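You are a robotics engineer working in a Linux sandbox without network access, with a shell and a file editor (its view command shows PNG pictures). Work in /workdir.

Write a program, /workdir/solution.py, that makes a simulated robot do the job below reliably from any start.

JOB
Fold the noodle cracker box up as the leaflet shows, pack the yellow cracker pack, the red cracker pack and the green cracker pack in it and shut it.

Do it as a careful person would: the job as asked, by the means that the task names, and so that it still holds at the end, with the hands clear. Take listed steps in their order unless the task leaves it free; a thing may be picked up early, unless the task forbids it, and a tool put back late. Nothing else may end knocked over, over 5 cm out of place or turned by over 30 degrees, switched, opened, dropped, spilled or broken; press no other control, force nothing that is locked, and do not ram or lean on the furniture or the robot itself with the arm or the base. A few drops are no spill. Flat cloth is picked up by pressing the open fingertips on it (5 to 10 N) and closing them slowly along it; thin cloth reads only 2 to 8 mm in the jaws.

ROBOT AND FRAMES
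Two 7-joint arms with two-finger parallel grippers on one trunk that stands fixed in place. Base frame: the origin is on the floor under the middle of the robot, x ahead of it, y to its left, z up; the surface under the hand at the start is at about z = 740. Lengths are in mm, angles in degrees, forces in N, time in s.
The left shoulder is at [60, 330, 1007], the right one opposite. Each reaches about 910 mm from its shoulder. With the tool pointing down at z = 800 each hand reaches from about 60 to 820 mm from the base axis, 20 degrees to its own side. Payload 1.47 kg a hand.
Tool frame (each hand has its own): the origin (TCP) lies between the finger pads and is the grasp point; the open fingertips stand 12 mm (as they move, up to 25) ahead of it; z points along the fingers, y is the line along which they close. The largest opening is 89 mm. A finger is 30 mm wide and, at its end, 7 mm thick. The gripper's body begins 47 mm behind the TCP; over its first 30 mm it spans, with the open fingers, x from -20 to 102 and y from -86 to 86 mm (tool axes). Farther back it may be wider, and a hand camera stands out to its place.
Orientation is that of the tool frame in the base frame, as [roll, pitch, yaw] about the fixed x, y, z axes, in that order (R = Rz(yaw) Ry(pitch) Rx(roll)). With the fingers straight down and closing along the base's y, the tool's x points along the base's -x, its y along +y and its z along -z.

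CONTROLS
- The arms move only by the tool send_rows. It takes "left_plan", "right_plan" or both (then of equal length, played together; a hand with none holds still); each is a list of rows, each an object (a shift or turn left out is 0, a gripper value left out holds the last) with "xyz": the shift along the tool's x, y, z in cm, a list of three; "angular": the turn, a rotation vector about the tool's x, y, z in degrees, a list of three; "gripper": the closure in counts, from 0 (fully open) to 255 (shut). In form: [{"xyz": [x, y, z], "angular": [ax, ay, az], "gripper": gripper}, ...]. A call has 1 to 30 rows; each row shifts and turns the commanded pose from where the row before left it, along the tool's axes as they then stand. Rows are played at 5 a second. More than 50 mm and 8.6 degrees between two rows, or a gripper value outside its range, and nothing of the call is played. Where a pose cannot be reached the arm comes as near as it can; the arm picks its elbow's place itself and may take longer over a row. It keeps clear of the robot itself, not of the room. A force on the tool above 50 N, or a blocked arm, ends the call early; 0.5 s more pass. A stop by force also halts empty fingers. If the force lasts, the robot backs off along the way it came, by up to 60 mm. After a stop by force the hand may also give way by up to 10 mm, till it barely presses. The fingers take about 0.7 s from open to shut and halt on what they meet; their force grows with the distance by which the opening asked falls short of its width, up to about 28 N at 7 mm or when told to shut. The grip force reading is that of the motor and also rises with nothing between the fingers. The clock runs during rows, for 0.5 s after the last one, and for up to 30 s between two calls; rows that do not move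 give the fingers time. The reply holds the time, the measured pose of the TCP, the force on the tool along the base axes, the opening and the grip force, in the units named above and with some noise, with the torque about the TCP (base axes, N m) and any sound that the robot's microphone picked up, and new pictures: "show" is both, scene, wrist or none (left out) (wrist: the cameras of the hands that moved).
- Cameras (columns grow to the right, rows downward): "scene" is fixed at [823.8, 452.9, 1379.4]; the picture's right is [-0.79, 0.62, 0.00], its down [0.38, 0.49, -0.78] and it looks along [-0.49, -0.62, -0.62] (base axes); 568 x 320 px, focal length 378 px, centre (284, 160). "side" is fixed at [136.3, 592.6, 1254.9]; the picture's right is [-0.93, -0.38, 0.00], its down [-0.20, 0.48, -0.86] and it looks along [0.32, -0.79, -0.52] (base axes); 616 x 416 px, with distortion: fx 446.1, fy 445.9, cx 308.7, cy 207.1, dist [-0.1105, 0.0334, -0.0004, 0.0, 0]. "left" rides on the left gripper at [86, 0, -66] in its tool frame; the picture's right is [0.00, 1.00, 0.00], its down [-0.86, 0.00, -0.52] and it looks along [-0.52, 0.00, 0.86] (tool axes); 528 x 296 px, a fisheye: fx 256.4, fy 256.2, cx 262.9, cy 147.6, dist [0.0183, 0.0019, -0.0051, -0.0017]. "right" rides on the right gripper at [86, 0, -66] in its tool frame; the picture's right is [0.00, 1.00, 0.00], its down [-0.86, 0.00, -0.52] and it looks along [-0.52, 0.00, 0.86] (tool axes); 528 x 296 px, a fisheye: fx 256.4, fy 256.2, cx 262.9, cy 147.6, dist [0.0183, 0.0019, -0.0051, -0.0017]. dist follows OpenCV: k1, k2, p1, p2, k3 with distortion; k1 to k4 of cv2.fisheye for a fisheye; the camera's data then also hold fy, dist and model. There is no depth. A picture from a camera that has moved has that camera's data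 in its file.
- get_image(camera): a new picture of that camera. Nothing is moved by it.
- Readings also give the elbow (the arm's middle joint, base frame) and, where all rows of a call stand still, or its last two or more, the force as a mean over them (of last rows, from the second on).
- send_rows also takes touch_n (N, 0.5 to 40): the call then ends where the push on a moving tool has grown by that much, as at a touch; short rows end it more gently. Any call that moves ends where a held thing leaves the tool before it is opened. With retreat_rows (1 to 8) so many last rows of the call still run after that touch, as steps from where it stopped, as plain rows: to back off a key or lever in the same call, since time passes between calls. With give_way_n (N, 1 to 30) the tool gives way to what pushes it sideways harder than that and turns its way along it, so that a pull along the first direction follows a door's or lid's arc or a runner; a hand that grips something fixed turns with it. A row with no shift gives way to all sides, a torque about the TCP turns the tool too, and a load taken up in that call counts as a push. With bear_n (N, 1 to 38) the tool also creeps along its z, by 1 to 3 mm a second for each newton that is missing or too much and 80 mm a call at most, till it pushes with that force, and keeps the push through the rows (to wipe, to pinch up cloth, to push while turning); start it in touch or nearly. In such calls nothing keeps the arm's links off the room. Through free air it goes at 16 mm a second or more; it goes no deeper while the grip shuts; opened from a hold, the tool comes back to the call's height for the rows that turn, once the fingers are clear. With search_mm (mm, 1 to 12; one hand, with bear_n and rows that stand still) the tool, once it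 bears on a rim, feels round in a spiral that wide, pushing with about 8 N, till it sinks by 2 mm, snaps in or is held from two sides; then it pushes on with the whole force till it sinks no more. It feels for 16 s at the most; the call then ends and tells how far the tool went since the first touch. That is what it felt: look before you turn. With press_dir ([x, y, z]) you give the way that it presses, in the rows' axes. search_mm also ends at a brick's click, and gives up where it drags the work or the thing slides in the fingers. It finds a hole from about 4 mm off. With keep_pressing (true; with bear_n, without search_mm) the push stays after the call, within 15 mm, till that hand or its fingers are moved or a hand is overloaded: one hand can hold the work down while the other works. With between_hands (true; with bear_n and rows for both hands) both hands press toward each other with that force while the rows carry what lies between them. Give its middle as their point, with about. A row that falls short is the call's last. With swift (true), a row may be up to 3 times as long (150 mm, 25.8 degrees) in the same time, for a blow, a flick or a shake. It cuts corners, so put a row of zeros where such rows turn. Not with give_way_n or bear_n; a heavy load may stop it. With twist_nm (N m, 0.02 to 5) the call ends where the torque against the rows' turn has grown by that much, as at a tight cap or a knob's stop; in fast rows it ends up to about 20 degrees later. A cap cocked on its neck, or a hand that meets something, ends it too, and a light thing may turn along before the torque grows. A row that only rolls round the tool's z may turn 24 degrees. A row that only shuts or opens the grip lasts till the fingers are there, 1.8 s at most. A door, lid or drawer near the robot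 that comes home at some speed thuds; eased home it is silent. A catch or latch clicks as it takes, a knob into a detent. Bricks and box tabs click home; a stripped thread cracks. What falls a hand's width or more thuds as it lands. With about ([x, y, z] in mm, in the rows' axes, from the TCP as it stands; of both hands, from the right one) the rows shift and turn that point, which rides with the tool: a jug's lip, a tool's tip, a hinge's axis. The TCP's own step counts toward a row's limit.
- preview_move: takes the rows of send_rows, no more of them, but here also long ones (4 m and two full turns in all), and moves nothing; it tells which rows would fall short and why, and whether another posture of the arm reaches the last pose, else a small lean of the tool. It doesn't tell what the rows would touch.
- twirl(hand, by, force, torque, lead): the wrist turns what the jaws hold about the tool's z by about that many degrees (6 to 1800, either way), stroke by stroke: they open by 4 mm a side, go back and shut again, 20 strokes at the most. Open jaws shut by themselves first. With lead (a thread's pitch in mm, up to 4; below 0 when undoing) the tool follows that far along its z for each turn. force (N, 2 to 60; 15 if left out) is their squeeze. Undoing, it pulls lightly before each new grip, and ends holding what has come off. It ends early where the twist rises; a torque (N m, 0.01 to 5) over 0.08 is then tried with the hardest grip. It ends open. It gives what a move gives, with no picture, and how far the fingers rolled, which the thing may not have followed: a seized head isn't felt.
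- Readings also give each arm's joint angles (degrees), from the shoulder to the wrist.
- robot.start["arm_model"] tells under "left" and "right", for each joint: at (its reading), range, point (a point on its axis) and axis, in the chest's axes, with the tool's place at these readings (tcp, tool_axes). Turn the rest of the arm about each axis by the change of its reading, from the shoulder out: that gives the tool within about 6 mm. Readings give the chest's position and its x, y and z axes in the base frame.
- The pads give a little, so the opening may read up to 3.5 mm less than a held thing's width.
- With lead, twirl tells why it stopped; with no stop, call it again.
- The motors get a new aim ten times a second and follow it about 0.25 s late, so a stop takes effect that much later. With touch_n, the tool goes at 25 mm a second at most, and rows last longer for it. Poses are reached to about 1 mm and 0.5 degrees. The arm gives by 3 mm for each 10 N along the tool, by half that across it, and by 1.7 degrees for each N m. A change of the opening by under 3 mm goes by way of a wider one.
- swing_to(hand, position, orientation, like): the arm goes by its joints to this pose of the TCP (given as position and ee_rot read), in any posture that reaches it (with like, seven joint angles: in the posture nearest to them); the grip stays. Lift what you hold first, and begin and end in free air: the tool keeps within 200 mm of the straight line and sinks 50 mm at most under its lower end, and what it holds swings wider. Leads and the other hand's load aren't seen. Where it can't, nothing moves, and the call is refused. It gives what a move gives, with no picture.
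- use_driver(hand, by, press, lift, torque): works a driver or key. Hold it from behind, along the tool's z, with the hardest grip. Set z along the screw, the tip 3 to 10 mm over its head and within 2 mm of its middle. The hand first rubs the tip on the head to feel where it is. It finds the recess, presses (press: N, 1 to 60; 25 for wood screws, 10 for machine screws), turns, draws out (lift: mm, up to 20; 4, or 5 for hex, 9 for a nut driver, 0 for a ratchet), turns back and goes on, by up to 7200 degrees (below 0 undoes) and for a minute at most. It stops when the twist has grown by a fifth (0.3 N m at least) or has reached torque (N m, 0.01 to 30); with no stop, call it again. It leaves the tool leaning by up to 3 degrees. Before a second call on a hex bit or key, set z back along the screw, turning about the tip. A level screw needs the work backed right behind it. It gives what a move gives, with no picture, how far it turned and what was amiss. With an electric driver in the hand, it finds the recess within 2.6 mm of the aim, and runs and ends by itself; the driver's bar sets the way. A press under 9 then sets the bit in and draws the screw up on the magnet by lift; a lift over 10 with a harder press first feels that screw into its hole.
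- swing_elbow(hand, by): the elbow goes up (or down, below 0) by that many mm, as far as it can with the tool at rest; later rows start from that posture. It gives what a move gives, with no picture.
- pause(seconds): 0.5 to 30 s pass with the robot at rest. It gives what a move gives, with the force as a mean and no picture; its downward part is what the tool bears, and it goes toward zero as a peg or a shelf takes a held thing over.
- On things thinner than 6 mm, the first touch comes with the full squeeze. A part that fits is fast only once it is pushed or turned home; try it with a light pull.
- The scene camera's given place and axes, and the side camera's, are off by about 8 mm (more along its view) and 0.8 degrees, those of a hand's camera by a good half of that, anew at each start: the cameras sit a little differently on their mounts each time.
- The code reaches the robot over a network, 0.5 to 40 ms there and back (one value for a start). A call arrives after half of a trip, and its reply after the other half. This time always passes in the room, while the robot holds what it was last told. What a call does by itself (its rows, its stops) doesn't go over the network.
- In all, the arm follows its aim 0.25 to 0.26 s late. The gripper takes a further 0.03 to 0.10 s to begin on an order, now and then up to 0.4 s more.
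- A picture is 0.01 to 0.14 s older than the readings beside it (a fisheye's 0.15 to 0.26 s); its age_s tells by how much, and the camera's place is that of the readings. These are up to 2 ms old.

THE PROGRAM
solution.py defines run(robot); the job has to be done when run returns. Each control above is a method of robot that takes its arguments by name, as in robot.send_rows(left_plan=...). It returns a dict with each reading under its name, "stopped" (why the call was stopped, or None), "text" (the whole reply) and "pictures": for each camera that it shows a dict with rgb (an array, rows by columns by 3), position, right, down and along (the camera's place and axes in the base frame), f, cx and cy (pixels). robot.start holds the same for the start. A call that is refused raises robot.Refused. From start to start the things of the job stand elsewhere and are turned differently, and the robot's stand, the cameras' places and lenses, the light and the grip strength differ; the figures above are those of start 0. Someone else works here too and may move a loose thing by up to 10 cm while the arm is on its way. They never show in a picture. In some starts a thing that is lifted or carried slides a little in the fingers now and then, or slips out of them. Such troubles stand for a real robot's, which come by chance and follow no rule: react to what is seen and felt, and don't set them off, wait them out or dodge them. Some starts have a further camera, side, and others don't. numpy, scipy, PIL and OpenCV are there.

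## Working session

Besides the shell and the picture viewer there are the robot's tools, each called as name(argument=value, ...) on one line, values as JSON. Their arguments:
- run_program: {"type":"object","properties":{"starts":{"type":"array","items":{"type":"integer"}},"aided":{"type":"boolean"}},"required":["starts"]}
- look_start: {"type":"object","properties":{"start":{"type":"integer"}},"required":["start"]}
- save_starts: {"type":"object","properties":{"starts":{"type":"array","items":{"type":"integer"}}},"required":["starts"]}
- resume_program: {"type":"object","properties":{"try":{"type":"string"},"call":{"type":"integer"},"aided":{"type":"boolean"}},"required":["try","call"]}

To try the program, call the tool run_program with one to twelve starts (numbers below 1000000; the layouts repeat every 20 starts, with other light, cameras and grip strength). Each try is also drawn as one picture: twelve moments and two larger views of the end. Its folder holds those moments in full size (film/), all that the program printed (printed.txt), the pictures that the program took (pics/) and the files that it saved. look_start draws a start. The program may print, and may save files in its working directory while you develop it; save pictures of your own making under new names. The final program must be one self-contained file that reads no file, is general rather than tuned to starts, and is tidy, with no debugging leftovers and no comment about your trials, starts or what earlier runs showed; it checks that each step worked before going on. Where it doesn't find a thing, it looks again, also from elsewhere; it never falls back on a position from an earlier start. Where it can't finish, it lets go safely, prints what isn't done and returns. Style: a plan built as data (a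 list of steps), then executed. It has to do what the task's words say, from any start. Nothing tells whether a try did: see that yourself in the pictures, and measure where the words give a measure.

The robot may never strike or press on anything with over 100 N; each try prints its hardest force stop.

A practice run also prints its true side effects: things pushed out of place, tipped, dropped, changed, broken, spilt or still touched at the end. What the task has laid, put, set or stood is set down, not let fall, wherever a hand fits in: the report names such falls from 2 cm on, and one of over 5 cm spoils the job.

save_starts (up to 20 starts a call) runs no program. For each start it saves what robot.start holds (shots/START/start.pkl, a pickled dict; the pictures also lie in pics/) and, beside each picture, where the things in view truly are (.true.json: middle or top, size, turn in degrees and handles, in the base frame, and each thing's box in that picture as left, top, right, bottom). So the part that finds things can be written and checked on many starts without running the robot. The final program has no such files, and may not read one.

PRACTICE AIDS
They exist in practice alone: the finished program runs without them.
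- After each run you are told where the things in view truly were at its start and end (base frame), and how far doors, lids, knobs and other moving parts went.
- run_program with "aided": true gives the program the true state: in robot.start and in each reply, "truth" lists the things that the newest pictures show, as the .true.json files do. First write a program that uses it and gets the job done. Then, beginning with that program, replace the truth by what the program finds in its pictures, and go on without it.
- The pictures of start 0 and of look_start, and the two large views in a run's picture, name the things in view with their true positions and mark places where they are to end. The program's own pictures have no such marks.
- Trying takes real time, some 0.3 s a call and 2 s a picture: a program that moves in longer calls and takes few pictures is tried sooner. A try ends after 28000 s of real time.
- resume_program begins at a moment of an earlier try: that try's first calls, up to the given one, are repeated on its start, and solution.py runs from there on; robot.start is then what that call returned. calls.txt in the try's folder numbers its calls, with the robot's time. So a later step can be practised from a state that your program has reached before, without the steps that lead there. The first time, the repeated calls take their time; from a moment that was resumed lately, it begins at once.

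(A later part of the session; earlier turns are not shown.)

View /workdir/pics/v.png

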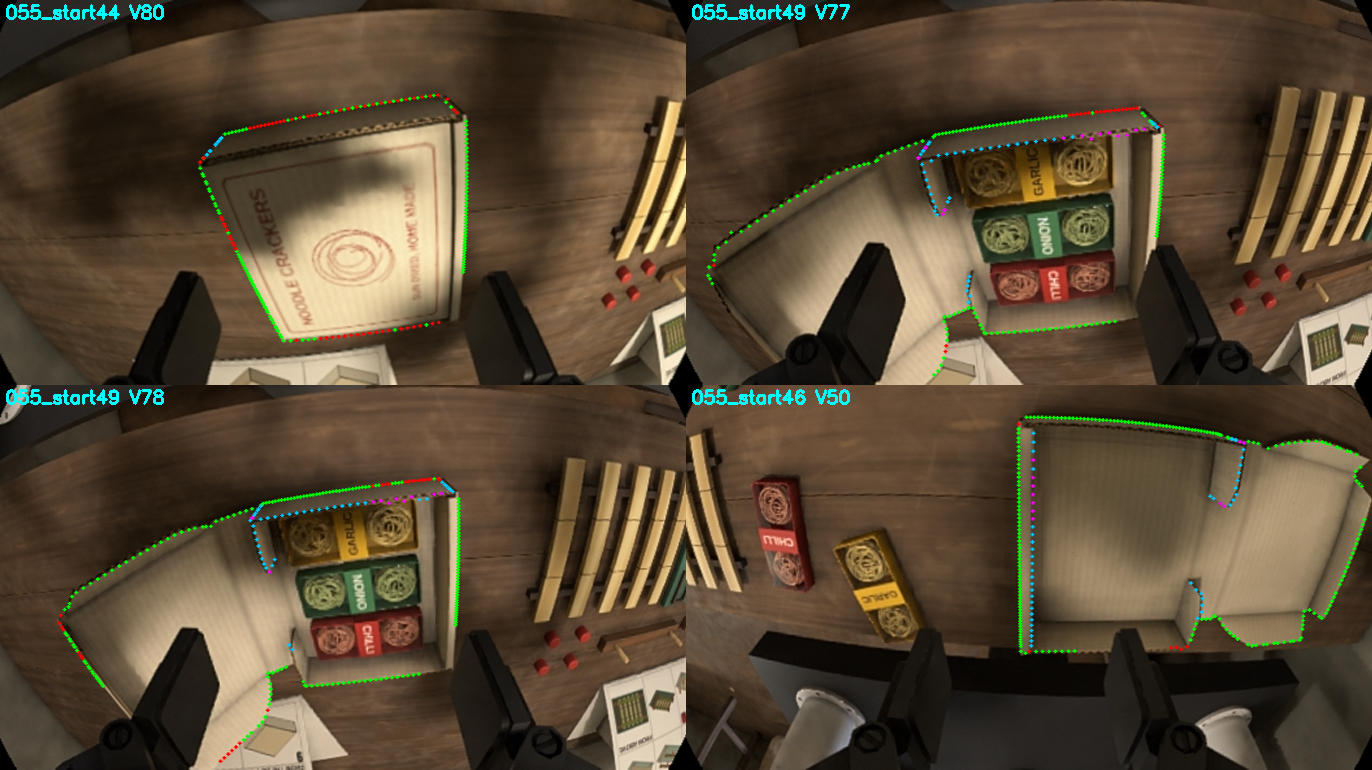

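```bash
cd /workdir; wc -l src/*.py; cat src/a_geom.py src/b_model.py
```

```text
   87 src/a_geom.py
  115 src/b_model.py
  337 src/c_vision.py
  238 src/d_arms.py
  119 src/e_hinge.py
  668 src/f_job.py
   57 src/g_plan.py
 1621 total
"""Fold a FEFCO 0426 box from its flat blank, pack three cracker packs and shut it.

Lengths are in mm, angles in degrees, forces in N.  Most places are given in
the box frame: origin under the middle of the floor panel, on the table; Y
toward the front wall, X toward the far side wall, Z up.
"""
import re
from collections import namedtuple

import cv2
import numpy as np
from scipy.spatial.transform import Rotation


class Trouble(Exception):
    """A step did not work."""


# --------------------------------------------------------------- geometry

def vec(*values):
    return np.array(values, float)


X, Y, Z = np.eye(3)


def unit(v):
    return v / np.maximum(np.linalg.norm(v, axis=-1, keepdims=True), 1e-9)


def sin(a):
    return np.sin(np.radians(a))


def cos(a):
    return np.cos(np.radians(a))


def wrap(a, period=360):
    return (a + period / 2) % period - period / 2


def bearing(v):
    return np.degrees(np.arctan2(v[1], v[0]))


def turn(rotvec):
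    return Rotation.from_rotvec(rotvec, degrees=True).as_matrix()


def rotvec(matrix):
    return Rotation.from_matrix(matrix).as_rotvec(degrees=True)


def ori(camera, lean=(0, 0)):
    """Fingers down, the hand's camera toward this azimuth, its body leaning this way."""
    return turn([-lean[1], lean[0], 0]) @ turn(Z * camera) @ np.diag([1., -1, -1])


def azimuth_and_lean(axes):
    """The inverse of ori."""
    up = -axes[:, 2]
    lean = unit(up[:2]) * np.degrees(np.arccos(min(up[2], 1)))
    return bearing(turn([-lean[1], lean[0], 0]).T @ axes[:, 0]), lean


class Frame:
    """A place on the table with a heading."""

    def __init__(self, x, y, z, heading):
        self.origin, self.heading, self.axes = vec(x, y, z), heading, turn(Z * heading)

    def to_base(self, points):
        return self.origin + np.asarray(points, float) @ self.axes.T

    def from_base(self, points):
        return (np.asarray(points, float) - self.origin) @ self.axes

    def moved(self, dx, dy, dz, turned):
        return Frame(*(self.origin + (dx, dy, dz)), self.heading + turned)

    def gap(self, other):
        """How far a point of the box may lie from its place in the other frame."""
        turned = np.radians(abs(wrap(self.heading - other.heading)))
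        return np.linalg.norm((self.origin - other.origin)[:2]) + 130 * turned


# --------------------------------------------------------------- the box

CARD = 3.0                      # thickness of the board
SIDE_X, FRONT_Y = 101.5, 86.5   # the floor's creases
WALL = 48.3                     # height of the sides, the front and the back wall
TOP_Y, INNER_Y = 134.8, 141.9   # the creases of the wall top
INNER = 46.3                    # height of the inner wall, without its tabs
EAR_Y = 83.3                    # the creases of the ears
LID_X, LID_Y, FLAP_Y = 97.0, -134.8, -297.7
WING, FLAP = 40.4, 40.7
PACK = vec(125, 52, 20)
PACK_COLOURS = ('yellow', 'red', 'green')

Panel = namedtuple('Panel', 'parent crease out outline')


def strip(half_width, y0, y1):
    return [(-half_width, y0), (half_width, y0), (half_width, y1), (-half_width, y1)]


def make_panels():
    """Each panel of the flat blank: a point on its crease, the way out from it, its outline."""
    panels = {
        'floor': Panel(None, None, None, strip(SIDE_X, -FRONT_Y, FRONT_Y)),
        'front wall': Panel('floor', Y * FRONT_Y, Y, strip(SIDE_X, FRONT_Y, TOP_Y)),
        'wall top': Panel('front wall', Y * TOP_Y, Y, strip(98.8, TOP_Y, INNER_Y)),
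        'inner wall': Panel('wall top', Y * INNER_Y, Y,
                            [(-98.8, INNER_Y), (98.8, INNER_Y),
                             (96.2, INNER_Y + INNER), (-96.2, INNER_Y + INNER)]),
        'back wall': Panel('floor', -Y * FRONT_Y, -Y, strip(SIDE_X, LID_Y, -FRONT_Y)),
        'lid': Panel('back wall', Y * LID_Y, -Y, strip(LID_X, FLAP_Y, LID_Y)),
        'flap': Panel('lid', Y * FLAP_Y, -Y,
                      [(-93, FLAP_Y), (93, FLAP_Y), (82, FLAP_Y - FLAP), (-82, FLAP_Y - FLAP)]),
    }
    rim = SIDE_X + WALL
    wing = [(0, 6), (10.5, 9.5), (21, 18), (32.5, 33.5), (WING, 49.5), (WING, 142), (0, 157.3)]
    shapes = [
        ('side', 'floor', (SIDE_X, 0), (1, 0),
         [(SIDE_X, -EAR_Y), (rim, -EAR_Y), (rim, EAR_Y), (SIDE_X, EAR_Y)]),
        ('front ear', '{} side', (0, EAR_Y), (0, 1),
         [(105, EAR_Y), (rim, EAR_Y), (147, 126.5), (136.5, 143.2), (105, 143.2)]),
        ('back ear', '{} side', (0, -EAR_Y), (0, -1),
         [(105, -EAR_Y), (rim, -EAR_Y), (146.7, -122), (137.5, -139.3), (105, -139.3)]),
        ('wing', 'lid', (LID_X, 0), (1, 0), [(LID_X + d, LID_Y - s) for d, s in wing]),
    ]
    for which, sign in (('near', -1), ('far', 1)):
        for name, parent, crease, out, outline in shapes:
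            panels[f'{which} {name}'] = Panel(
                parent.format(which), vec(sign * crease[0], crease[1], 0),
                vec(sign * out[0], out[1], 0), [(sign * x, y) for x, y in outline])
    return panels


PANELS = make_panels()


def place_panels(folds):
    """Where each panel's middle plane lies in the box frame, as axes and offset."""
    placed = {}
    for name, panel in PANELS.items():
        if panel.parent is None:
            placed[name] = np.eye(3), Z * CARD / 2
        else:
            axes, offset = placed[panel.parent]
            fold = turn(np.cross(panel.out, Z) * folds[name])
            placed[name] = axes @ fold, offset + axes @ (panel.crease - fold @ panel.crease)
    return placed


def borders(name):
    """The straight borders of a panel: start, end and outward normal."""
    corners = np.array([(x, y, 0.) for x, y in PANELS[name].outline])
    starts, ends = corners, np.roll(corners, -1, axis=0)
    normals = unit(np.cross(ends - starts, Z))
    normals *= np.sign(np.sum(normals * (starts - corners.mean(0)), axis=1))[:, None]
    return starts, ends, normals


BORDERS = {name: borders(name) for name in PANELS}


def sample_borders(spacing):
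    """Points along all borders: panel number, place, outward normal, whether it is a cut edge."""
    rows = []
    for number, name in enumerate(PANELS):
        creases = [p for n, p in PANELS.items() if p.parent and name in (n, p.parent)]
        for start, end, normal in zip(*BORDERS[name]):
            cut = not any(abs(normal @ p.out) > 0.999 and abs((start - p.crease) @ p.out) < 0.1
                          for p in creases)
            count = max(1, int(np.linalg.norm(end - start) / spacing))
            rows += [(number, start + (end - start) * (i + 0.5) / count, normal, cut)
                     for i in range(count)]
    return [np.array(column) for column in zip(*rows)]


EDGE_SPACING = 6
EDGE_PANEL, EDGE_POINT, EDGE_NORMAL, EDGE_CUT = sample_borders(EDGE_SPACING)
EDGE_TANGENT = np.cross(Z, EDGE_NORMAL)


def board_depth(placed, eye, points):
    """How far along each ray from the eye through a point the board is first met (1: at it)."""
    nearest = np.full(len(points), np.inf)
    for name, (axes, offset) in placed.items():
        start, rays = (eye - offset) @ axes, (points - eye) @ axes
        corners, _, normals = BORDERS[name]
        normals = np.vstack([normals, Z, -Z])
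        limits = np.r_[np.sum(corners * normals[:-2], axis=1), CARD / 2, CARD / 2] - normals @ start
        rates = rays @ normals.T + 1e-9
        enters = np.where(rates < 0, limits / rates, 0).max(axis=1)
        leaves = np.where(rates > 0, limits / rates, np.inf).min(axis=1)
        nearest = np.where(enters < leaves, np.minimum(nearest, enters), nearest)
    return nearest
```

```bash
cd /workdir; cat src/c_vision.py
```

```text
# --------------------------------------------------------------- seeing

LEAST_STEP = 0.12   # the contrast of an edge
PLAY = 2.5          # how far a fold may be off its usual angle
BOARD_COLOUR = vec(1.11, 1, 0.82)   # red, green and blue of the board in white light


class View:
    """A hand camera's picture; mount is the error of the camera's place (shift, turn), if known."""

    def __init__(self, hand, picture, blobs, mount):
        self.hand, self.picture, self.blobs = hand, picture, blobs
        self.rgb = np.asarray(picture['rgb'], np.float32)
        self.pale = cv2.GaussianBlur(self.rgb[..., 1], (0, 0), 0.7)
        self.gains = np.ones(3)
        self.calibrated = mount is not None
        self.set_mount(mount if self.calibrated else np.zeros(6))

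    def set_mount(self, mount):
        axes = np.array([self.picture[key] for key in ('right', 'down', 'along')], float).T
        self.eye = np.asarray(self.picture['position'], float) + axes @ mount[:3]
        self.axes = axes @ turn(mount[3:])

    def project(self, points):
        p = self.picture
        local = (points - self.eye) @ self.axes
        radius = np.hypot(local[..., 0], local[..., 1]) + 1e-9
        angle = np.arctan2(radius, local[..., 2])
        bent = angle * (1 + sum(k * angle ** (2 * i + 2) for i, k in enumerate(p['dist'])))
        scale = np.where(angle < 1.35, bent, 10) / radius
        return local[..., :2] * scale[..., None] * (p['f'], p['fy']) + (p['cx'], p['cy'])

    def shows(self, points):
        """Which points lie in the picture and are not hidden by a hand."""
        pixels = self.project(points)
        height, width = self.pale.shape
        seen = np.all((pixels > 5) & (pixels < (width - 6, height - 6)), axis=-1)
        seen &= np.linalg.norm(pixels - (width / 2, height / 2), axis=-1) < 0.51 * width
        rays = points - self.eye
        length = np.linalg.norm(rays, axis=-1)
        for centre, radius in self.blobs:
            along = np.clip(rays @ (centre - self.eye) / length, 0, length)
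            nearest = self.eye + rays * (along / length)[..., None]
            seen &= np.linalg.norm(nearest - centre, axis=-1) > radius
        return seen

    @staticmethod
    def read(image, pixels):
        if not pixels.size:
            return np.zeros(pixels.shape[:-1])
        pixels = pixels.astype(np.float32)
        return cv2.remap(image, pixels[..., 0], pixels[..., 1], cv2.INTER_LINEAR,
                         borderMode=cv2.BORDER_REPLICATE)

    def from_above(self, image, middle, reach, cell):
        """The image laid on the level plane through middle, and where it is valid."""
        steps = np.arange(-reach, reach + cell / 2, cell)
        points = middle + steps[None, :, None] * X + steps[:, None, None] * Y
        return self.read(image, self.project(points)), self.shows(points)

    def find_steps(self, image, pixels, normals, reach):
        """Along each normal, the offset and the contrast of the best step from high to low."""
        offsets = np.arange(-reach - 2, reach + 2.1, 0.5)
        values = self.read(image, pixels[:, None] + normals[:, None] * offsets[None, :, None])
        drop = values[:, :-4] - values[:, 4:]
        offsets = offsets[2:-2]
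        peak = (drop[:, 1:-1] >= drop[:, :-2]) & (drop[:, 1:-1] > drop[:, 2:])
        contrast = drop[:, 1:-1] / (values[:, 1:-5] + 10)
        score = np.where(peak, contrast, 0) * np.exp(-0.5 * (offsets[1:-1] / (reach + 1)) ** 2)
        rows, best = np.arange(len(pixels)), score.argmax(axis=1)
        before, at, after = (drop[rows, best + i] for i in range(3))
        fine = 0.25 * (before - after) / np.minimum(before - 2 * at + after, -1e-6)
        found = np.where(peak[rows, best], contrast[rows, best], 0)
        return offsets[best + 1] + np.clip(fine, -0.25, 0.25), found


def solve(residuals, values, spread, scale):
    """Robust least squares from these values; spread tells how far each may be off zero."""
    for _ in range(3):
        errors = residuals(values)
        slopes = np.array([(residuals(values + step) - errors) / 0.01
                           for step in np.eye(len(values)) * 0.01]).T
        weights = 0.3 / (1 + (errors / scale) ** 2) ** 2
        normal = slopes.T @ (slopes * weights[:, None]) + np.diag(1 / spread ** 2)
        values = values - np.linalg.solve(normal, slopes.T @ (errors * weights) + values / spread ** 2)
    return values


def on_panels(placed, numbers, points):
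    axes, offsets = (np.array(column)[numbers] for column in zip(*placed.values()))
    return np.einsum('nij,nj->ni', axes, points) + offsets


Edges = namedtuple('Edges', 'panels local pixels normals offsets found outer')


def match_edges(view, frame, folds, reach):
    """Look for the box's borders in the picture, within reach pixels of where they should be.

    Gives each one's panel, its place on that panel, its pixel and the normal there, how far along
    that normal a step lies, whether one was found, and whether it is part of the box's outline.
    A face in the light is paler than the table; one in the shade or before board may be darker.
    """
    placed, eye = place_panels(folds), frame.from_base(view.eye)
    axes = np.array([a for a, _ in placed.values()])[EDGE_PANEL]
    middle = on_panels(placed, EDGE_PANEL, EDGE_POINT)
    distance = np.linalg.norm(eye - middle, axis=1)
    to_eye = np.einsum('nji,nj->ni', axes, unit(eye - middle))
    across = unit(np.cross(EDGE_TANGENT, to_eye))
    slant = np.sum(across * EDGE_NORMAL, axis=1)
    across *= np.sign(slant)[:, None]
    face = EDGE_POINT + np.where(EDGE_CUT[:, None], Z * np.sign(to_eye[:, 2:]), across) * CARD / 2
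    rim = EDGE_POINT + np.where(EDGE_CUT[:, None], Z * np.sign(across[:, 2:]), across) * CARD / 2

    def depth_beside(local, pixels):
        beside = local + across * distance[:, None] * pixels / view.picture['f']
        return (board_depth(placed, eye, on_panels(placed, EDGE_PANEL, beside)) - 1) * distance

    def pixels_of(local):
        return view.project(frame.to_base(on_panels(placed, EDGE_PANEL, local)))

    behind = np.minimum(depth_beside(rim, 0.5), depth_beside(rim, 2.5))
    inside = depth_beside(face, -2.5)
    usable = (behind > 6) & (inside < 12) & ~(EDGE_CUT & ((inside < -12) | (abs(slant) < 0.15)))
    usable &= view.shows(frame.to_base(middle))
    pixels = pixels_of(EDGE_POINT)
    along = pixels_of(EDGE_POINT + EDGE_TANGENT) - pixels
    normals = unit(along)[:, ::-1] * (1, -1)
    normals *= np.sign(np.sum(normals * (pixels_of(EDGE_POINT + across) - pixels), axis=1))[:, None]
    covered = np.cumsum(np.linalg.norm(along, axis=1) * EDGE_SPACING * usable)
    usable &= np.diff(covered // 4, prepend=-1) > 0

    outer, normals = np.isinf(behind[usable]), normals[usable]
    lit = outer & (axes[:, 2, 2] * np.sign(to_eye[:, 2]) > 0.5)[usable]
    falls = view.find_steps(view.pale, pixels_of(face)[usable], normals, reach)
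    rises = view.find_steps(view.pale, pixels_of(rim)[usable], -normals, reach)
    strength = [contrast * np.exp(-0.5 * (offsets / (reach + 1)) ** 2) for offsets, contrast in (falls, rises)]
    rising = np.where(lit, 0, strength[1]) > strength[0]
    local = np.where(rising[:, None], rim[usable], face[usable])
    pixels = view.project(frame.to_base(on_panels(placed, EDGE_PANEL[usable], local)))
    return Edges(EDGE_PANEL[usable], local, pixels, normals, np.where(rising, -rises[0], falls[0]),
                 np.where(rising, rises[1], falls[1]) > LEAST_STEP, outer)


Fit = namedtuple('Fit', 'frame folds share count')


def fit_box(views, frame, folds, play, mounts=None, reaches=(12, 7, 4, 2.5, 2.5)):
    """Fit the box's place, the folds that have play and, if given, the cameras' mounts."""
    hands = sorted({view.hand for view in views}) if mounts else []
    spread = np.r_[30, 30, 8, list(play.values()), [4, 4, 4, 0.5, 0.5, 0.5] * len(hands)]
    values, known = np.zeros(len(spread)), 3 + len(play)

    def changed(values):
        for view in views if hands else ():
            view.set_mount(values[known:].reshape(-1, 6)[hands.index(view.hand)])
        return (frame.moved(*values[:2], 0, values[2]),
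                {**folds, **{name: folds[name] + v for name, v in zip(play, values[3:])}})

    def residuals(values):
        new_frame, new_folds = changed(values)
        placed, errors = place_panels(new_folds), []
        for view, edges in zip(views, matches):
            pixels = view.project(new_frame.to_base(on_panels(placed, edges.panels, edges.local)))
            errors.append(np.sum((pixels - edges.pixels) * edges.normals, axis=1) - edges.offsets)
        return np.concatenate(errors)[found]

    for reach in reaches:
        now = changed(values)
        matches = [match_edges(view, *now, reach) for view in views]
        found = np.concatenate([edges.found for edges in matches])
        outer = np.concatenate([edges.outer for edges in matches])
        if found.sum() < 20:
            return Fit(frame, folds, 0, 0)
        values = solve(residuals, values, spread, 0.6 * reach)
    if mounts:
        mounts.update(zip(hands, values[known:].reshape(-1, 6)))
    count = np.sum(abs(residuals(values)) < 1.5)
    return Fit(*changed(values), count / np.sum(outer | found), count)


def slopes_of(image, blur):
    image = cv2.GaussianBlur(image, (0, 0), blur)
    return cv2.Sobel(image, cv2.CV_32F, 1, 0) / 8, cv2.Sobel(image, cv2.CV_32F, 0, 1) / 8


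def search_box(view, frame, folds, reach, headings):
    """The likeliest place of the box within reach of frame, by its outline on the table."""
    cell, half = 4, 360
    plane = frame.origin + Z * CARD
    image, valid = view.from_above(np.log(view.pale + 10), plane, reach + half, cell)
    gx, gy = slopes_of(image, 1)
    gain = cv2.erode(valid.astype(np.float32), np.ones((5, 5))) / (np.hypot(gx, gy) + 0.08)
    gx, gy = gx * gain, gy * gain
    placed, best = place_panels(folds), (-np.inf, frame)
    for heading in headings:
        turned = frame.moved(0, 0, 0, heading)
        shape = np.zeros((2 * half // cell + 1,) * 2, np.float32)
        for name, (axes, offset) in placed.items():
            rays = turned.to_base(BORDERS[name][0] @ axes.T + offset) - view.eye
            shadow = view.eye + rays * ((plane[2] - view.eye[2]) / np.minimum(rays[:, 2:], -20))
            cv2.fillConvexPoly(shape, np.int32(np.round((shadow - plane + half)[:, :2] / cell)), 1)
        sx, sy = slopes_of(shape, 1.5)
        score = (cv2.matchTemplate(gx, sx, cv2.TM_CCORR) + cv2.matchTemplate(gy, sy, cv2.TM_CCORR))
        _, top, _, (column, row) = cv2.minMaxLoc(score)
        if top > best[0]:
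            best = top, turned.moved(column * cell - reach, row * cell - reach, 0, 0)
    return best[1]


def support(view, frame, folds):
    """How well the picture bears out the box at these folds; no step in it counts twice."""
    edges = match_edges(view, frame, folds, 3)
    steps = (edges.pixels + edges.normals * edges.offsets[:, None])[edges.found]
    crowd = np.sum(np.linalg.norm(steps[:, None] - steps, axis=-1) < 3.5, axis=1)
    gain = (1 - (edges.offsets[edges.found] / 2.2) ** 2) / crowd
    return gain.sum() - np.where(edges.outer, 0.7, 0.2)[~edges.found].sum()


def other_folds(name):
    """The angles that a fold may have; the lid takes the back wall and the wings along."""
    if name != 'lid':
        return [{name: angle} for angle in range(-40 if name.endswith(' ear') else 0,
                                                 93 if name == 'front wall' else 110, 4)]
    guesses = []
    for slope in range(0, 181, 2):
        back_wall = np.interp(slope, (0, 53, 84, 108, 146), (0, 33, 45, 57, 90))
        wing = 52 if slope < 146 else 89
        guesses.append({'back wall': back_wall, 'lid': slope - back_wall, 'near wing': wing, 'far wing': wing})
    return guesses


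def measure_box(view, frame, folds, loose, unsure):
    """Fit the box near frame, or wherever it has gone, with its loose folds.

    The folds named in unsure get another angle if the picture clearly speaks for it.
    """
    play, mounts = dict.fromkeys(loose, PLAY), None if view.calibrated else {view.hand: None}

    def merit(fit):
        return support(view, fit.frame, fit.folds)

    def fit_from(start):
        fit = fit_box([view], start, folds, play, mounts)
        if view.calibrated:
            fit = max(fit, fit_box([view], start, folds, play, reaches=(4, 2.5, 2.5)), key=merit)
        for name in unsure if fit.share else ():
            guess = max(other_folds(name), key=lambda guess: support(view, fit.frame, {**fit.folds, **guess}))
            if max(abs(angle - folds[fold]) for fold, angle in guess.items()) > 3:
                other = fit_box([view], fit.frame, {**folds, **guess}, play, reaches=(6, 4, 2.5))
                fit = other if merit(other) > merit(fit) + 8 else fit
        return fit

    fit = fit_from(frame)
    if fit.share < 0.8 or any(abs(fit.folds[name] - folds[name]) > 8 for name in unsure):
        fit = max(fit, fit_from(search_box(view, frame, folds, 140, range(-42, 43, 6))), key=merit)
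    return fit


def board_colours(view, frame):
    """The flat blank's colours in the picture, where it is not burnt out; green counts as 1."""
    points = frame.to_base([[(x, y, CARD) for x in range(-90, 91, 10)] for y in range(-290, 180, 10)])
    colours = view.read(view.rgb, view.project(points))[view.shows(points)]
    colours = colours[(colours.max(axis=1) < 245) & (colours[:, 1] > 60)]
    return colours / colours[:, 1:2]


def tint(view, colour):
    """How strongly each pixel has a pack's colour: above 0 on the pack, below 0 on wood and board."""
    red, green, blue = cv2.split(cv2.GaussianBlur(view.rgb * np.float32(view.gains), (0, 0), 0.7))
    excess, neutral = {
        'yellow': (np.minimum(green, np.minimum(3 * green - 1.5 * red, 4 * red - 3.3 * green)) - blue, 0.12),
        'red': (red - 1.5 * np.maximum(green, blue) + 0.5 * blue, 0.14),
        'green': (green - np.maximum(red, 0.8 * blue), 0.01),
    }[colour]
    return np.clip((excess / (red + green + blue + 20) - neutral) * 1000, -70, 200)


def fit_pack(view, colour, frame):
    """Fit a pack that lies flat to its outline; gives its place and the share that fits."""
    image, share = tint(view, colour), 0
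    for reach in (7, 4, 2.5, 2.5):
        eye, points, outs = frame.from_base(view.eye), [], []
        for out, half, along, length in ((X, PACK[0] / 2, Y, PACK[1]), (Y, PACK[1] / 2, X, PACK[0])):
            for sign in (1, -1):
                height = 0 if sign * eye @ out > half else PACK[2]
                for s in np.linspace(-0.42, 0.42, 16):
                    points.append(sign * half * out + s * length * along + height * Z)
                    outs.append(sign * out)
        seen = view.shows(frame.to_base(points))
        if seen.sum() < 22:
            return frame, 0
        points, outs = np.array(points)[seen], np.array(outs)[seen]
        pixels = view.project(frame.to_base(points))
        normals = unit(view.project(frame.to_base(points + np.cross(outs, Z))) - pixels)[:, ::-1] * (1, -1)
        normals *= np.sign(np.sum(normals * (view.project(frame.to_base(points + outs)) - pixels),
                                  axis=1))[:, None]
        offsets, contrast = view.find_steps(image + 170, pixels, normals, reach)
        targets = pixels + normals * np.where(contrast > 0.08, offsets, 50)[:, None]

        def residuals(values):
            moved = frame.moved(*values[:2], 0, values[2]).to_base(points + outs * values[3])
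            return np.sum((view.project(moved) - targets) * normals, axis=1)

        values = solve(residuals, np.zeros(4), vec(20, 20, 10, 1), 0.7 * reach)
        share = np.mean(abs(residuals(values)) < 1.8)
        frame = frame.moved(*values[:2], 0, values[2])
    return frame, share


def find_pack(view, colour, middle, reach):
    """The place of a pack that lies within reach of middle, or None."""
    cell, half = 3, 78
    image, valid = view.from_above(tint(view, colour), middle + Z * PACK[2] * 0.6, reach + half, cell)
    image = np.clip(cv2.dilate(image, np.ones((2, 2))), 0, 50) / 50 * valid.astype(np.float32)
    steps, headings, scores = np.arange(-half, half + 1, cell), range(0, 180, 6), []
    for heading in headings:
        along = abs(steps[None] * cos(heading) + steps[:, None] * sin(heading))
        across = abs(steps[:, None] * cos(heading) - steps[None] * sin(heading))
        outside = np.maximum(along - PACK[0] / 2, across - PACK[1] / 2)
        tray = (outside < 0) & (np.hypot(along - 36, across) > 20)
        ring = (outside > 5) & (outside < 14)
        shape = np.float32(tray / tray.sum() - ring / ring.sum())
        scores.append(cv2.matchTemplate(image, shape, cv2.TM_CCORR))
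    score, best = np.max(scores, axis=0), np.argmax(scores, axis=0)
    for _ in range(4):
        _, top, _, (column, row) = cv2.minMaxLoc(score)
        if top < 0.25:
            break
        place = middle + (column * cell - reach, row * cell - reach, 0)
        frame, share = fit_pack(view, colour, Frame(*place, headings[best[row, column]]))
        if share > 0.75:
            return frame
        cv2.circle(score, (column, row), 15, 0, -1)
    return None
```

```bash
cd /workdir; cat src/d_arms.py src/e_hinge.py
```

```text
# --------------------------------------------------------------- the arms

HANDS = ('left', 'right')
OTHER = {'left': 'right', 'right': 'left'}
SHOULDER = {'left': vec(60, 330, 0), 'right': vec(60, -330, 0)}
TABLE = 740

Pose = namedtuple('Pose', 'tip axes width')     # tip: midway between the fingertips


def down(x, y, z, camera, width=0, lean=(0, 0)):
    return Pose(vec(x, y, z), ori(camera, lean), width)


def shifted(pose, shift):
    return pose._replace(tip=pose.tip + shift)


def at_height(pose, height):
    return pose._replace(tip=vec(*pose.tip[:2], height))


def pad_pose(point, axes, width, facing):
    """The pose in which the finger whose pad faces this way ends at the point."""
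    across = axes[:, 1] * np.sign(axes[:, 1] @ facing)
    return Pose(point + across * width / 2, axes, width)


def finger_length(width):
    """How far the fingertips stand ahead of the TCP."""
    return np.sqrt(55 ** 2 - (width / 2 - 8.5) ** 2) - 29.8


def tcp(pose):
    return pose.tip - pose.axes[:, 2] * finger_length(pose.width)


def outward(hand, pose):
    """The bearing of the wrist from the shoulder; the camera cannot turn through its opposite."""
    return bearing(pose.tip - pose.axes[:, 2] * 270 - SHOULDER[hand])


def coordinates(hand, pose):
    """A pose as numbers between which the hand can go straight."""
    camera, lean = azimuth_and_lean(pose.axes)
    middle = outward(hand, pose)
    return np.r_[pose.tip, middle + wrap(camera - middle), pose.width, lean]


def stretched(hand, pose):
    """The pose, leaned where a raised hand would swing the upper arm out behind the shoulder."""
    least = np.interp(pose.tip[2] - TABLE, (45, 60, 100, 180, 240), (212, 228, 260, 290, 300))
    wrist = (pose.tip - pose.axes[:, 2] * 270 - SHOULDER[hand]) * (1, 1, 0)
    lean = np.degrees(max(least - np.linalg.norm(wrist), 0) / 270)
    return pose._replace(axes=turn(np.cross(Z, unit(wrist)) * lean) @ pose.axes)


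def rows_at_once(goals):
    """How many rows to send in one call; long turns in the air are split, as they swing the elbows."""
    spins = np.cumsum([max(abs(rotvec(a[hand].axes.T @ b[hand].axes)[2]) * (b[hand].tip[2] > TABLE + 90)
                           for hand in b) for a, b in zip(goals, goals[1:])])
    return min(30, len(spins), int(np.searchsorted(spins, 60)) + 1)


def rows_through(poses, asked):
    """Rows from pose to pose, and the opening last asked for.

    The opening changes in steps, since a small change would go by way of a wider one.
    """
    rows = []
    for before, after in zip(poses, poses[1:]):
        rows.append({'xyz': (before.axes.T @ (tcp(after) - tcp(before)) / 10).tolist(),
                     'angular': rotvec(before.axes.T @ after.axes).tolist()})
        if abs(after.width - asked) > 3.2 and not 0.01 < abs(after.width - poses[-1].width) <= 3.2:
            asked = after.width
            rows[-1]['gripper'] = int(np.clip(round((88.7 - asked) / 0.348), 0, 255))
    return rows, asked


class Arms:
    """Moves the hands.  It takes and gives poses and forces in its frame, which is the box's."""

    def __init__(self, robot):
        self.robot, self.reply, self.heard = robot, robot.start, ''
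        self.frame = Frame(0, 0, TABLE, 0)
        self.aim = {hand: self.measured(hand, self.width(hand)) for hand in HANDS}
        self.asked = dict.fromkeys(HANDS, np.inf)

    def call(self, control, **arguments):
        try:
            self.reply = getattr(self.robot, control)(**arguments)
        except self.robot.Refused as refusal:
            raise Trouble(f'the robot refused a move: {refusal}') from None
        self.heard += self.reply.get('heard') or ''

    def to_base(self, pose):
        return Pose(self.frame.to_base(pose.tip), self.frame.axes @ pose.axes, pose.width)

    def from_base(self, pose):
        return Pose(self.frame.from_base(pose.tip), self.frame.axes.T @ pose.axes, pose.width)

    def width(self, hand):
        return self.reply[f'{hand}_grip_width']

    def measured(self, hand, width):
        axes = Rotation.from_euler('xyz', self.reply[f'{hand}_ee_rot'], degrees=True).as_matrix()
        return Pose(self.reply[f'{hand}_position'] + axes[:, 2] * finger_length(width), axes, width)

    def actual(self, hand):
        return self.from_base(self.measured(hand, self.width(hand)))

    def aimed(self, hand):
        return self.from_base(self.aim[hand])

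    def force(self, hand):
        return self.reply.get(f'{hand}_mean force', self.reply[f'{hand}_wrist_force']) @ self.frame.axes

    def pressing(self, hand):
        return f'{hand}_still pressing with' in self.reply

    def resync(self, *hands):
        """Take the measured pose as the one from which the next rows start."""
        for hand in hands:
            self.aim[hand] = self.measured(hand, self.aim[hand].width)

    def subdivide(self, goals, step, sweep):
        last, poses = self.aim, []
        for goal in goals:
            ends = {hand: (coordinates(hand, last[hand]), coordinates(hand, goal[hand])) for hand in goal}
            rows = max(max(np.linalg.norm(b[:3] - a[:3]) / step,
                           (abs(b[3] - a[3]) + np.linalg.norm(b[5:] - a[5:])) / sweep)
                       for a, b in ends.values())
            count = max(1, int(np.ceil(rows - 1e-3)))
            for part in np.arange(1, count + 1) / count:
                between = {hand: a + (b - a) * part for hand, (a, b) in ends.items()}
                poses.append({hand: down(*c[:5], c[5:]) for hand, c in between.items()})
            last = goal
        return poses

    def move(self, ways, step=40, sweep=8, settle=0, touch=None, carrying=False):
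        """Take each hand through its poses, all in step; False if a touch ended the move."""
        goals = [dict(zip(ways, map(self.to_base, poses))) for poses in zip(*ways.values())]
        goals += goals[-1:] * settle
        for _ in range(20):
            for _ in range(2):
                goals = self.subdivide([{hand: stretched(hand, goal[hand]) for hand in ways}
                                        for goal in goals], step, sweep)
            plans, count = {}, rows_at_once([self.aim] + goals)
            for hand in ways:
                plans[f'{hand}_plan'], self.asked[hand] = rows_through(
                    [self.aim[hand]] + [goal[hand] for goal in goals[:count]], self.asked[hand])
            self.call('send_rows', **plans, **({'touch_n': touch} if touch else {}))
            stop = self.reply['stopped'] or ''
            row = re.search(r'row (\d+)', stop)
            played = min(int(row.group(1)), count) if row else count
            self.aim.update(goals[played - 1])
            short = any('out of reach' in key for key in self.reply)
            if stop or short:
                self.resync(*ways)
                self.asked.update(dict.fromkeys(ways, np.inf))
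            if 'as was asked' in stop:
                return False
            if short or stop and (carrying or 'held thing' not in stop):
                raise Trouble(stop or 'a pose is out of reach')
            for hand in ways:
                self.raise_elbow(hand)
            goals = goals[played - bool(stop):]
            if not goals:
                return True
        raise Trouble('a move does not come to its end')

    def go(self, hand, *poses, **options):
        return self.move({hand: poses}, **options)

    def reach(self, hand, *poses, **options):
        """Go through free air, and correct what the last pose is off by."""
        self.go(hand, *poses, settle=1, **options)
        self.resync(hand)
        self.go(hand, poses[-1])

    def rise(self, hand, height):
        pose = self.aimed(hand)
        if pose.tip[2] < height - 5:
            self.go(hand, at_height(pose, height))
            self.resync(hand)

    def travel(self, hand, goal, height, settle=0):
        """Rise to this height, cross over, and come down at the goal."""
        self.rise(hand, height)
        over = [at_height(goal, height)] if goal.tip[2] < height else []
        self.go(hand, *over, goal, settle=settle)
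        self.resync(hand)

    def grip(self, hand, width, settle=2):
        self.go(hand, self.aimed(hand)._replace(width=width), settle=settle)

    def swing(self, hand, pose, joints):
        self.grip(hand, pose.width, settle=0)
        pose = self.to_base(pose)
        angles = Rotation.from_matrix(pose.axes).as_euler('xyz', degrees=True)
        self.call('swing_to', hand=hand, position=tcp(pose).tolist(), orientation=angles.tolist(),
                  like=joints)
        self.resync(hand)

    def raise_elbow(self, hand):
        """Bring an elbow that has drifted sideways back over its arm, away from the walls."""
        across = outward(hand, self.aim[hand]) + 90 * np.sign(SHOULDER[hand][1])
        aside = (self.reply[f'{hand}_elbow'] - SHOULDER[hand]) @ vec(cos(across), sin(across), 0)
        if self.aim[hand].tip[2] > TABLE + 90 and not -130 < aside < 60:
            self.call('swing_elbow', hand=hand, by=300)

    def keep_pressing(self, hand, force):
        """Press straight down and stay so; the arm is drawn in by what the load bends it out."""
        pose = self.aim[hand]
        inward = -unit((pose.tip - SHOULDER[hand]) * (1, 1, 0))
        draw = {'xyz': (pose.axes.T @ inward * force * 0.0028).tolist()}
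        self.call('send_rows', **{f'{hand}_plan': [{}] * 2 + [draw] * 5 + [{}] * 3},
                  bear_n=force, keep_pressing=True, press_dir=(-pose.axes[2]).tolist())
        self.resync(hand)

    def pause(self, seconds):
        if seconds:
            self.call('pause', seconds=seconds)

    def view(self, hand, mount):
        """A picture from this hand's camera, with balls that cover what the hands hide."""
        picture = self.robot.get_image(camera=hand)['pictures'][hand]
        blobs = []
        for which in HANDS:
            pose = self.measured(which, self.width(which))
            balls = [((0, sign * (pose.width / 2 + y), -z), radius) for sign in (1, -1)
                     for y, z, radius in ((4, 8, 18), (8, 28, 22), (12, 55, 28))]
            balls.append(((0, 0, -98), 45))
            if which != hand:
                balls += [((86, 0, -103), 42), ((0, 0, -163), 65), ((0, 0, -243), 75), ((0, 0, -323), 90)]
            blobs += [(pose.tip + pose.axes @ centre, radius) for centre, radius in balls]
        return View(hand, picture, blobs, mount)

# --------------------------------------------------------------- lifting a flat panel

Hold = namedtuple('Hold', 'hand x y camera lean')
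Lift = namedtuple('Lift', 'hold camera along length push overfold width seconds rest least')

FLOOR_HOLD = Hold('right', 15, -58, -90, (0, -12))

# Board springs back to about half of its fold, so each panel is folded well past its place.
# The wings alone are left springy: their push on the sides is what keeps the lid shut.
# The pushes on the edge are those at the start and the top of the first lift, and in the second;
# a hard push makes the inner wall fold at its own crease, not at that of the wall top.
LIFTS = {
    'near side': Lift(Hold('left', 55, 68, 70, (10, 8)), -90, 33, WALL, (12, 12, 7), 157, 30, 5, 91, 80),
    'far side': Lift(Hold('right', -50, -5, -90, (-3, -14)), 90, 33, WALL, (12, 12, 7), 157, 30, 5, 91, 80),
    'inner wall': Lift(FLOOR_HOLD, 0, 0, INNER, (13, 21, 13), 150, 70, 1.5, 77, 55),
    'far wing': Lift(Hold('left', -30, -175, 80, (0, 12)), -90, -205, WING, (15, 15, 7), 106, 40, 0, 52, 42),
    'near wing': Lift(Hold('left', 30, -175, 80, (0, 12)), -90, -205, WING, (15, 15, 7), 106, 40, 0, 52, 42),
    'flap': Lift(Hold('left', 0, -185, 80, (0, 12)), 0, 0, FLAP, (15, 15, 7), 172, 40, 4, 100, 88),
}


class Hinge:
    """A crease that lies on the table, and the finger pad that folds the panel beyond it."""

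    def __init__(self, arms, name):
        self.arms, self.lift, self.out = arms, LIFTS[name], PANELS[name].out
        self.hand, self.length = OTHER[self.lift.hold.hand], self.lift.length
        self.point = PANELS[name].crease + abs(np.cross(Z, self.out)) * self.lift.along

    def pose(self, reach, height, width=70):
        axes = ori(self.lift.camera, 4.5 * self.out[:2])
        return pad_pose(self.point + self.out * reach + Z * height, axes, width, -self.out)

    def pad(self):
        """The reach and the height at which the end of the pad truly is."""
        pose = self.arms.actual(self.hand)
        end = pad_pose(pose.tip, pose.axes, pose.width, self.out).tip - self.point
        return end @ self.out, end[2]

    def push(self):
        return self.arms.force(self.hand) @ self.out

    def catch_edge(self, edge, height, force):
        """Push the pad against the panel's cut edge; gives the reach and the height aimed at."""
        arms, hand = self.arms, self.hand
        arms.reach(hand, self.pose(edge + 7, height + 25), self.pose(edge + 7, height + 2.7), step=25)
        arms.reach(hand, self.pose(edge + 5, height), step=3)
        sag = -0.25 * cos(outward(hand, arms.aim[hand]) - arms.frame.heading - bearing(self.out))
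        reach, level = edge - 4, 2 * height - self.pad()[1] + 3 * sag
        for _ in range(5):
            arms.go(hand, self.pose(reach, level), step=3)
            if self.push() > force - 2:
                break
            more = min(4, (force - self.push()) / 1.8)
            reach, level = reach - more, level + sag * more + np.clip(height - self.pad()[1], 0, 0.8)
        return reach, level

    def pry(self):
        """Break the crease: the pad lifts the edge by friction; gives the angle it falls back to."""
        length, reached = self.length, 0
        reach, level = self.catch_edge(length, 0.3, self.lift.push[0] + 1)
        bite, force = length - reach, self.push()
        for angles in ((3, 6), (10, 14, 18), (22, 26, 30), (35, 39, 44)):
            wanted = np.interp(angles[-1], (4, 24), self.lift.push[:2])
            more, way = np.clip((wanted - force) / 1.3, -2, 5), []
            for t in angles:
                bite += more / len(angles)
                sunk = max(bite - 4, 0) * 0.7 * sin(max(t - 14, 0))
                way.append(self.pose((length - bite) * cos(t), level + length * sin(t) - sunk))
            self.arms.go(self.hand, *way, step=5)
            if self.push() < 2.5:
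                break
            reached = angles[-1]
            force = self.arms.force(self.hand) @ (self.out * cos(reached) + Z * sin(reached))
        self.arms.go(self.hand, self.pose(length - 6, 36), self.pose(length + 10, 36))
        return max(0, reached / 2 - 7)

    def stand_up(self, angle):
        """Push the panel upright from this angle, with the end of the pad well under its edge."""
        length, bite = self.length, 0
        edge, level = length * cos(angle), max(1.5, length * sin(angle) - 12)
        if angle < 35:
            reach, level = self.catch_edge(edge + 2, level, self.lift.push[2])
            bite = (self.pad()[0] - reach) / cos(angle)
            self.point = self.point + self.out * np.clip(self.pad()[0] - edge, -8, 8)
        else:
            self.arms.reach(self.hand, self.pose(edge + 16, 75), self.pose(edge + 16, level), step=25)
        way = [self.pose((length - bite) * cos(t) + 1.5 * sin(t),
                         min(level + (length - 0.5 * bite) * (sin(t) - sin(angle)), length - 11))
               for t in (17, 25, 33, 42, 52, 63, 75, 88) if t > min(angle + 4, 80)]
        self.arms.go(self.hand, *way, step=6)
        if angle < 35 and self.push() < 2:
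            raise Trouble('the panel slipped off the finger')

    def fold_over(self):
        """Press the upright panel over, keep it there, and let it come back."""
        arms, hand, lift = self.arms, self.hand, self.lift

        def on_face(t, deeper=0):
            radius = self.length - 9
            return self.pose(radius * cos(t) + 1.5 * sin(t),
                             1.5 + radius * sin(t) - 1.5 * cos(t) - deeper, lift.width)

        way = [on_face(t) for t in (110, 125, 140) if t < lift.overfold - 5]
        if way:
            arms.go(hand, *way, step=6)
        arms.go(hand, on_face(lift.overfold), step=3 if way else 6)
        deeper = 0
        for _ in range(2 if lift.seconds else 0):
            lag = self.pad()[1] - 1.5 - (self.length - 9) * sin(lift.overfold) + 1.5 * cos(lift.overfold)
            if lag < 1 or arms.force(hand)[2] > 22:
                break
            deeper += min(lag, 5)
            arms.go(hand, on_face(lift.overfold, deeper), step=2)
        arms.pause(lift.seconds)
        height = self.length - 7
        arms.go(hand, *way[::-2], self.pose(0, height, 50), self.pose(30, height, 60),
                self.pose(35, 75, 60), step=15)
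```

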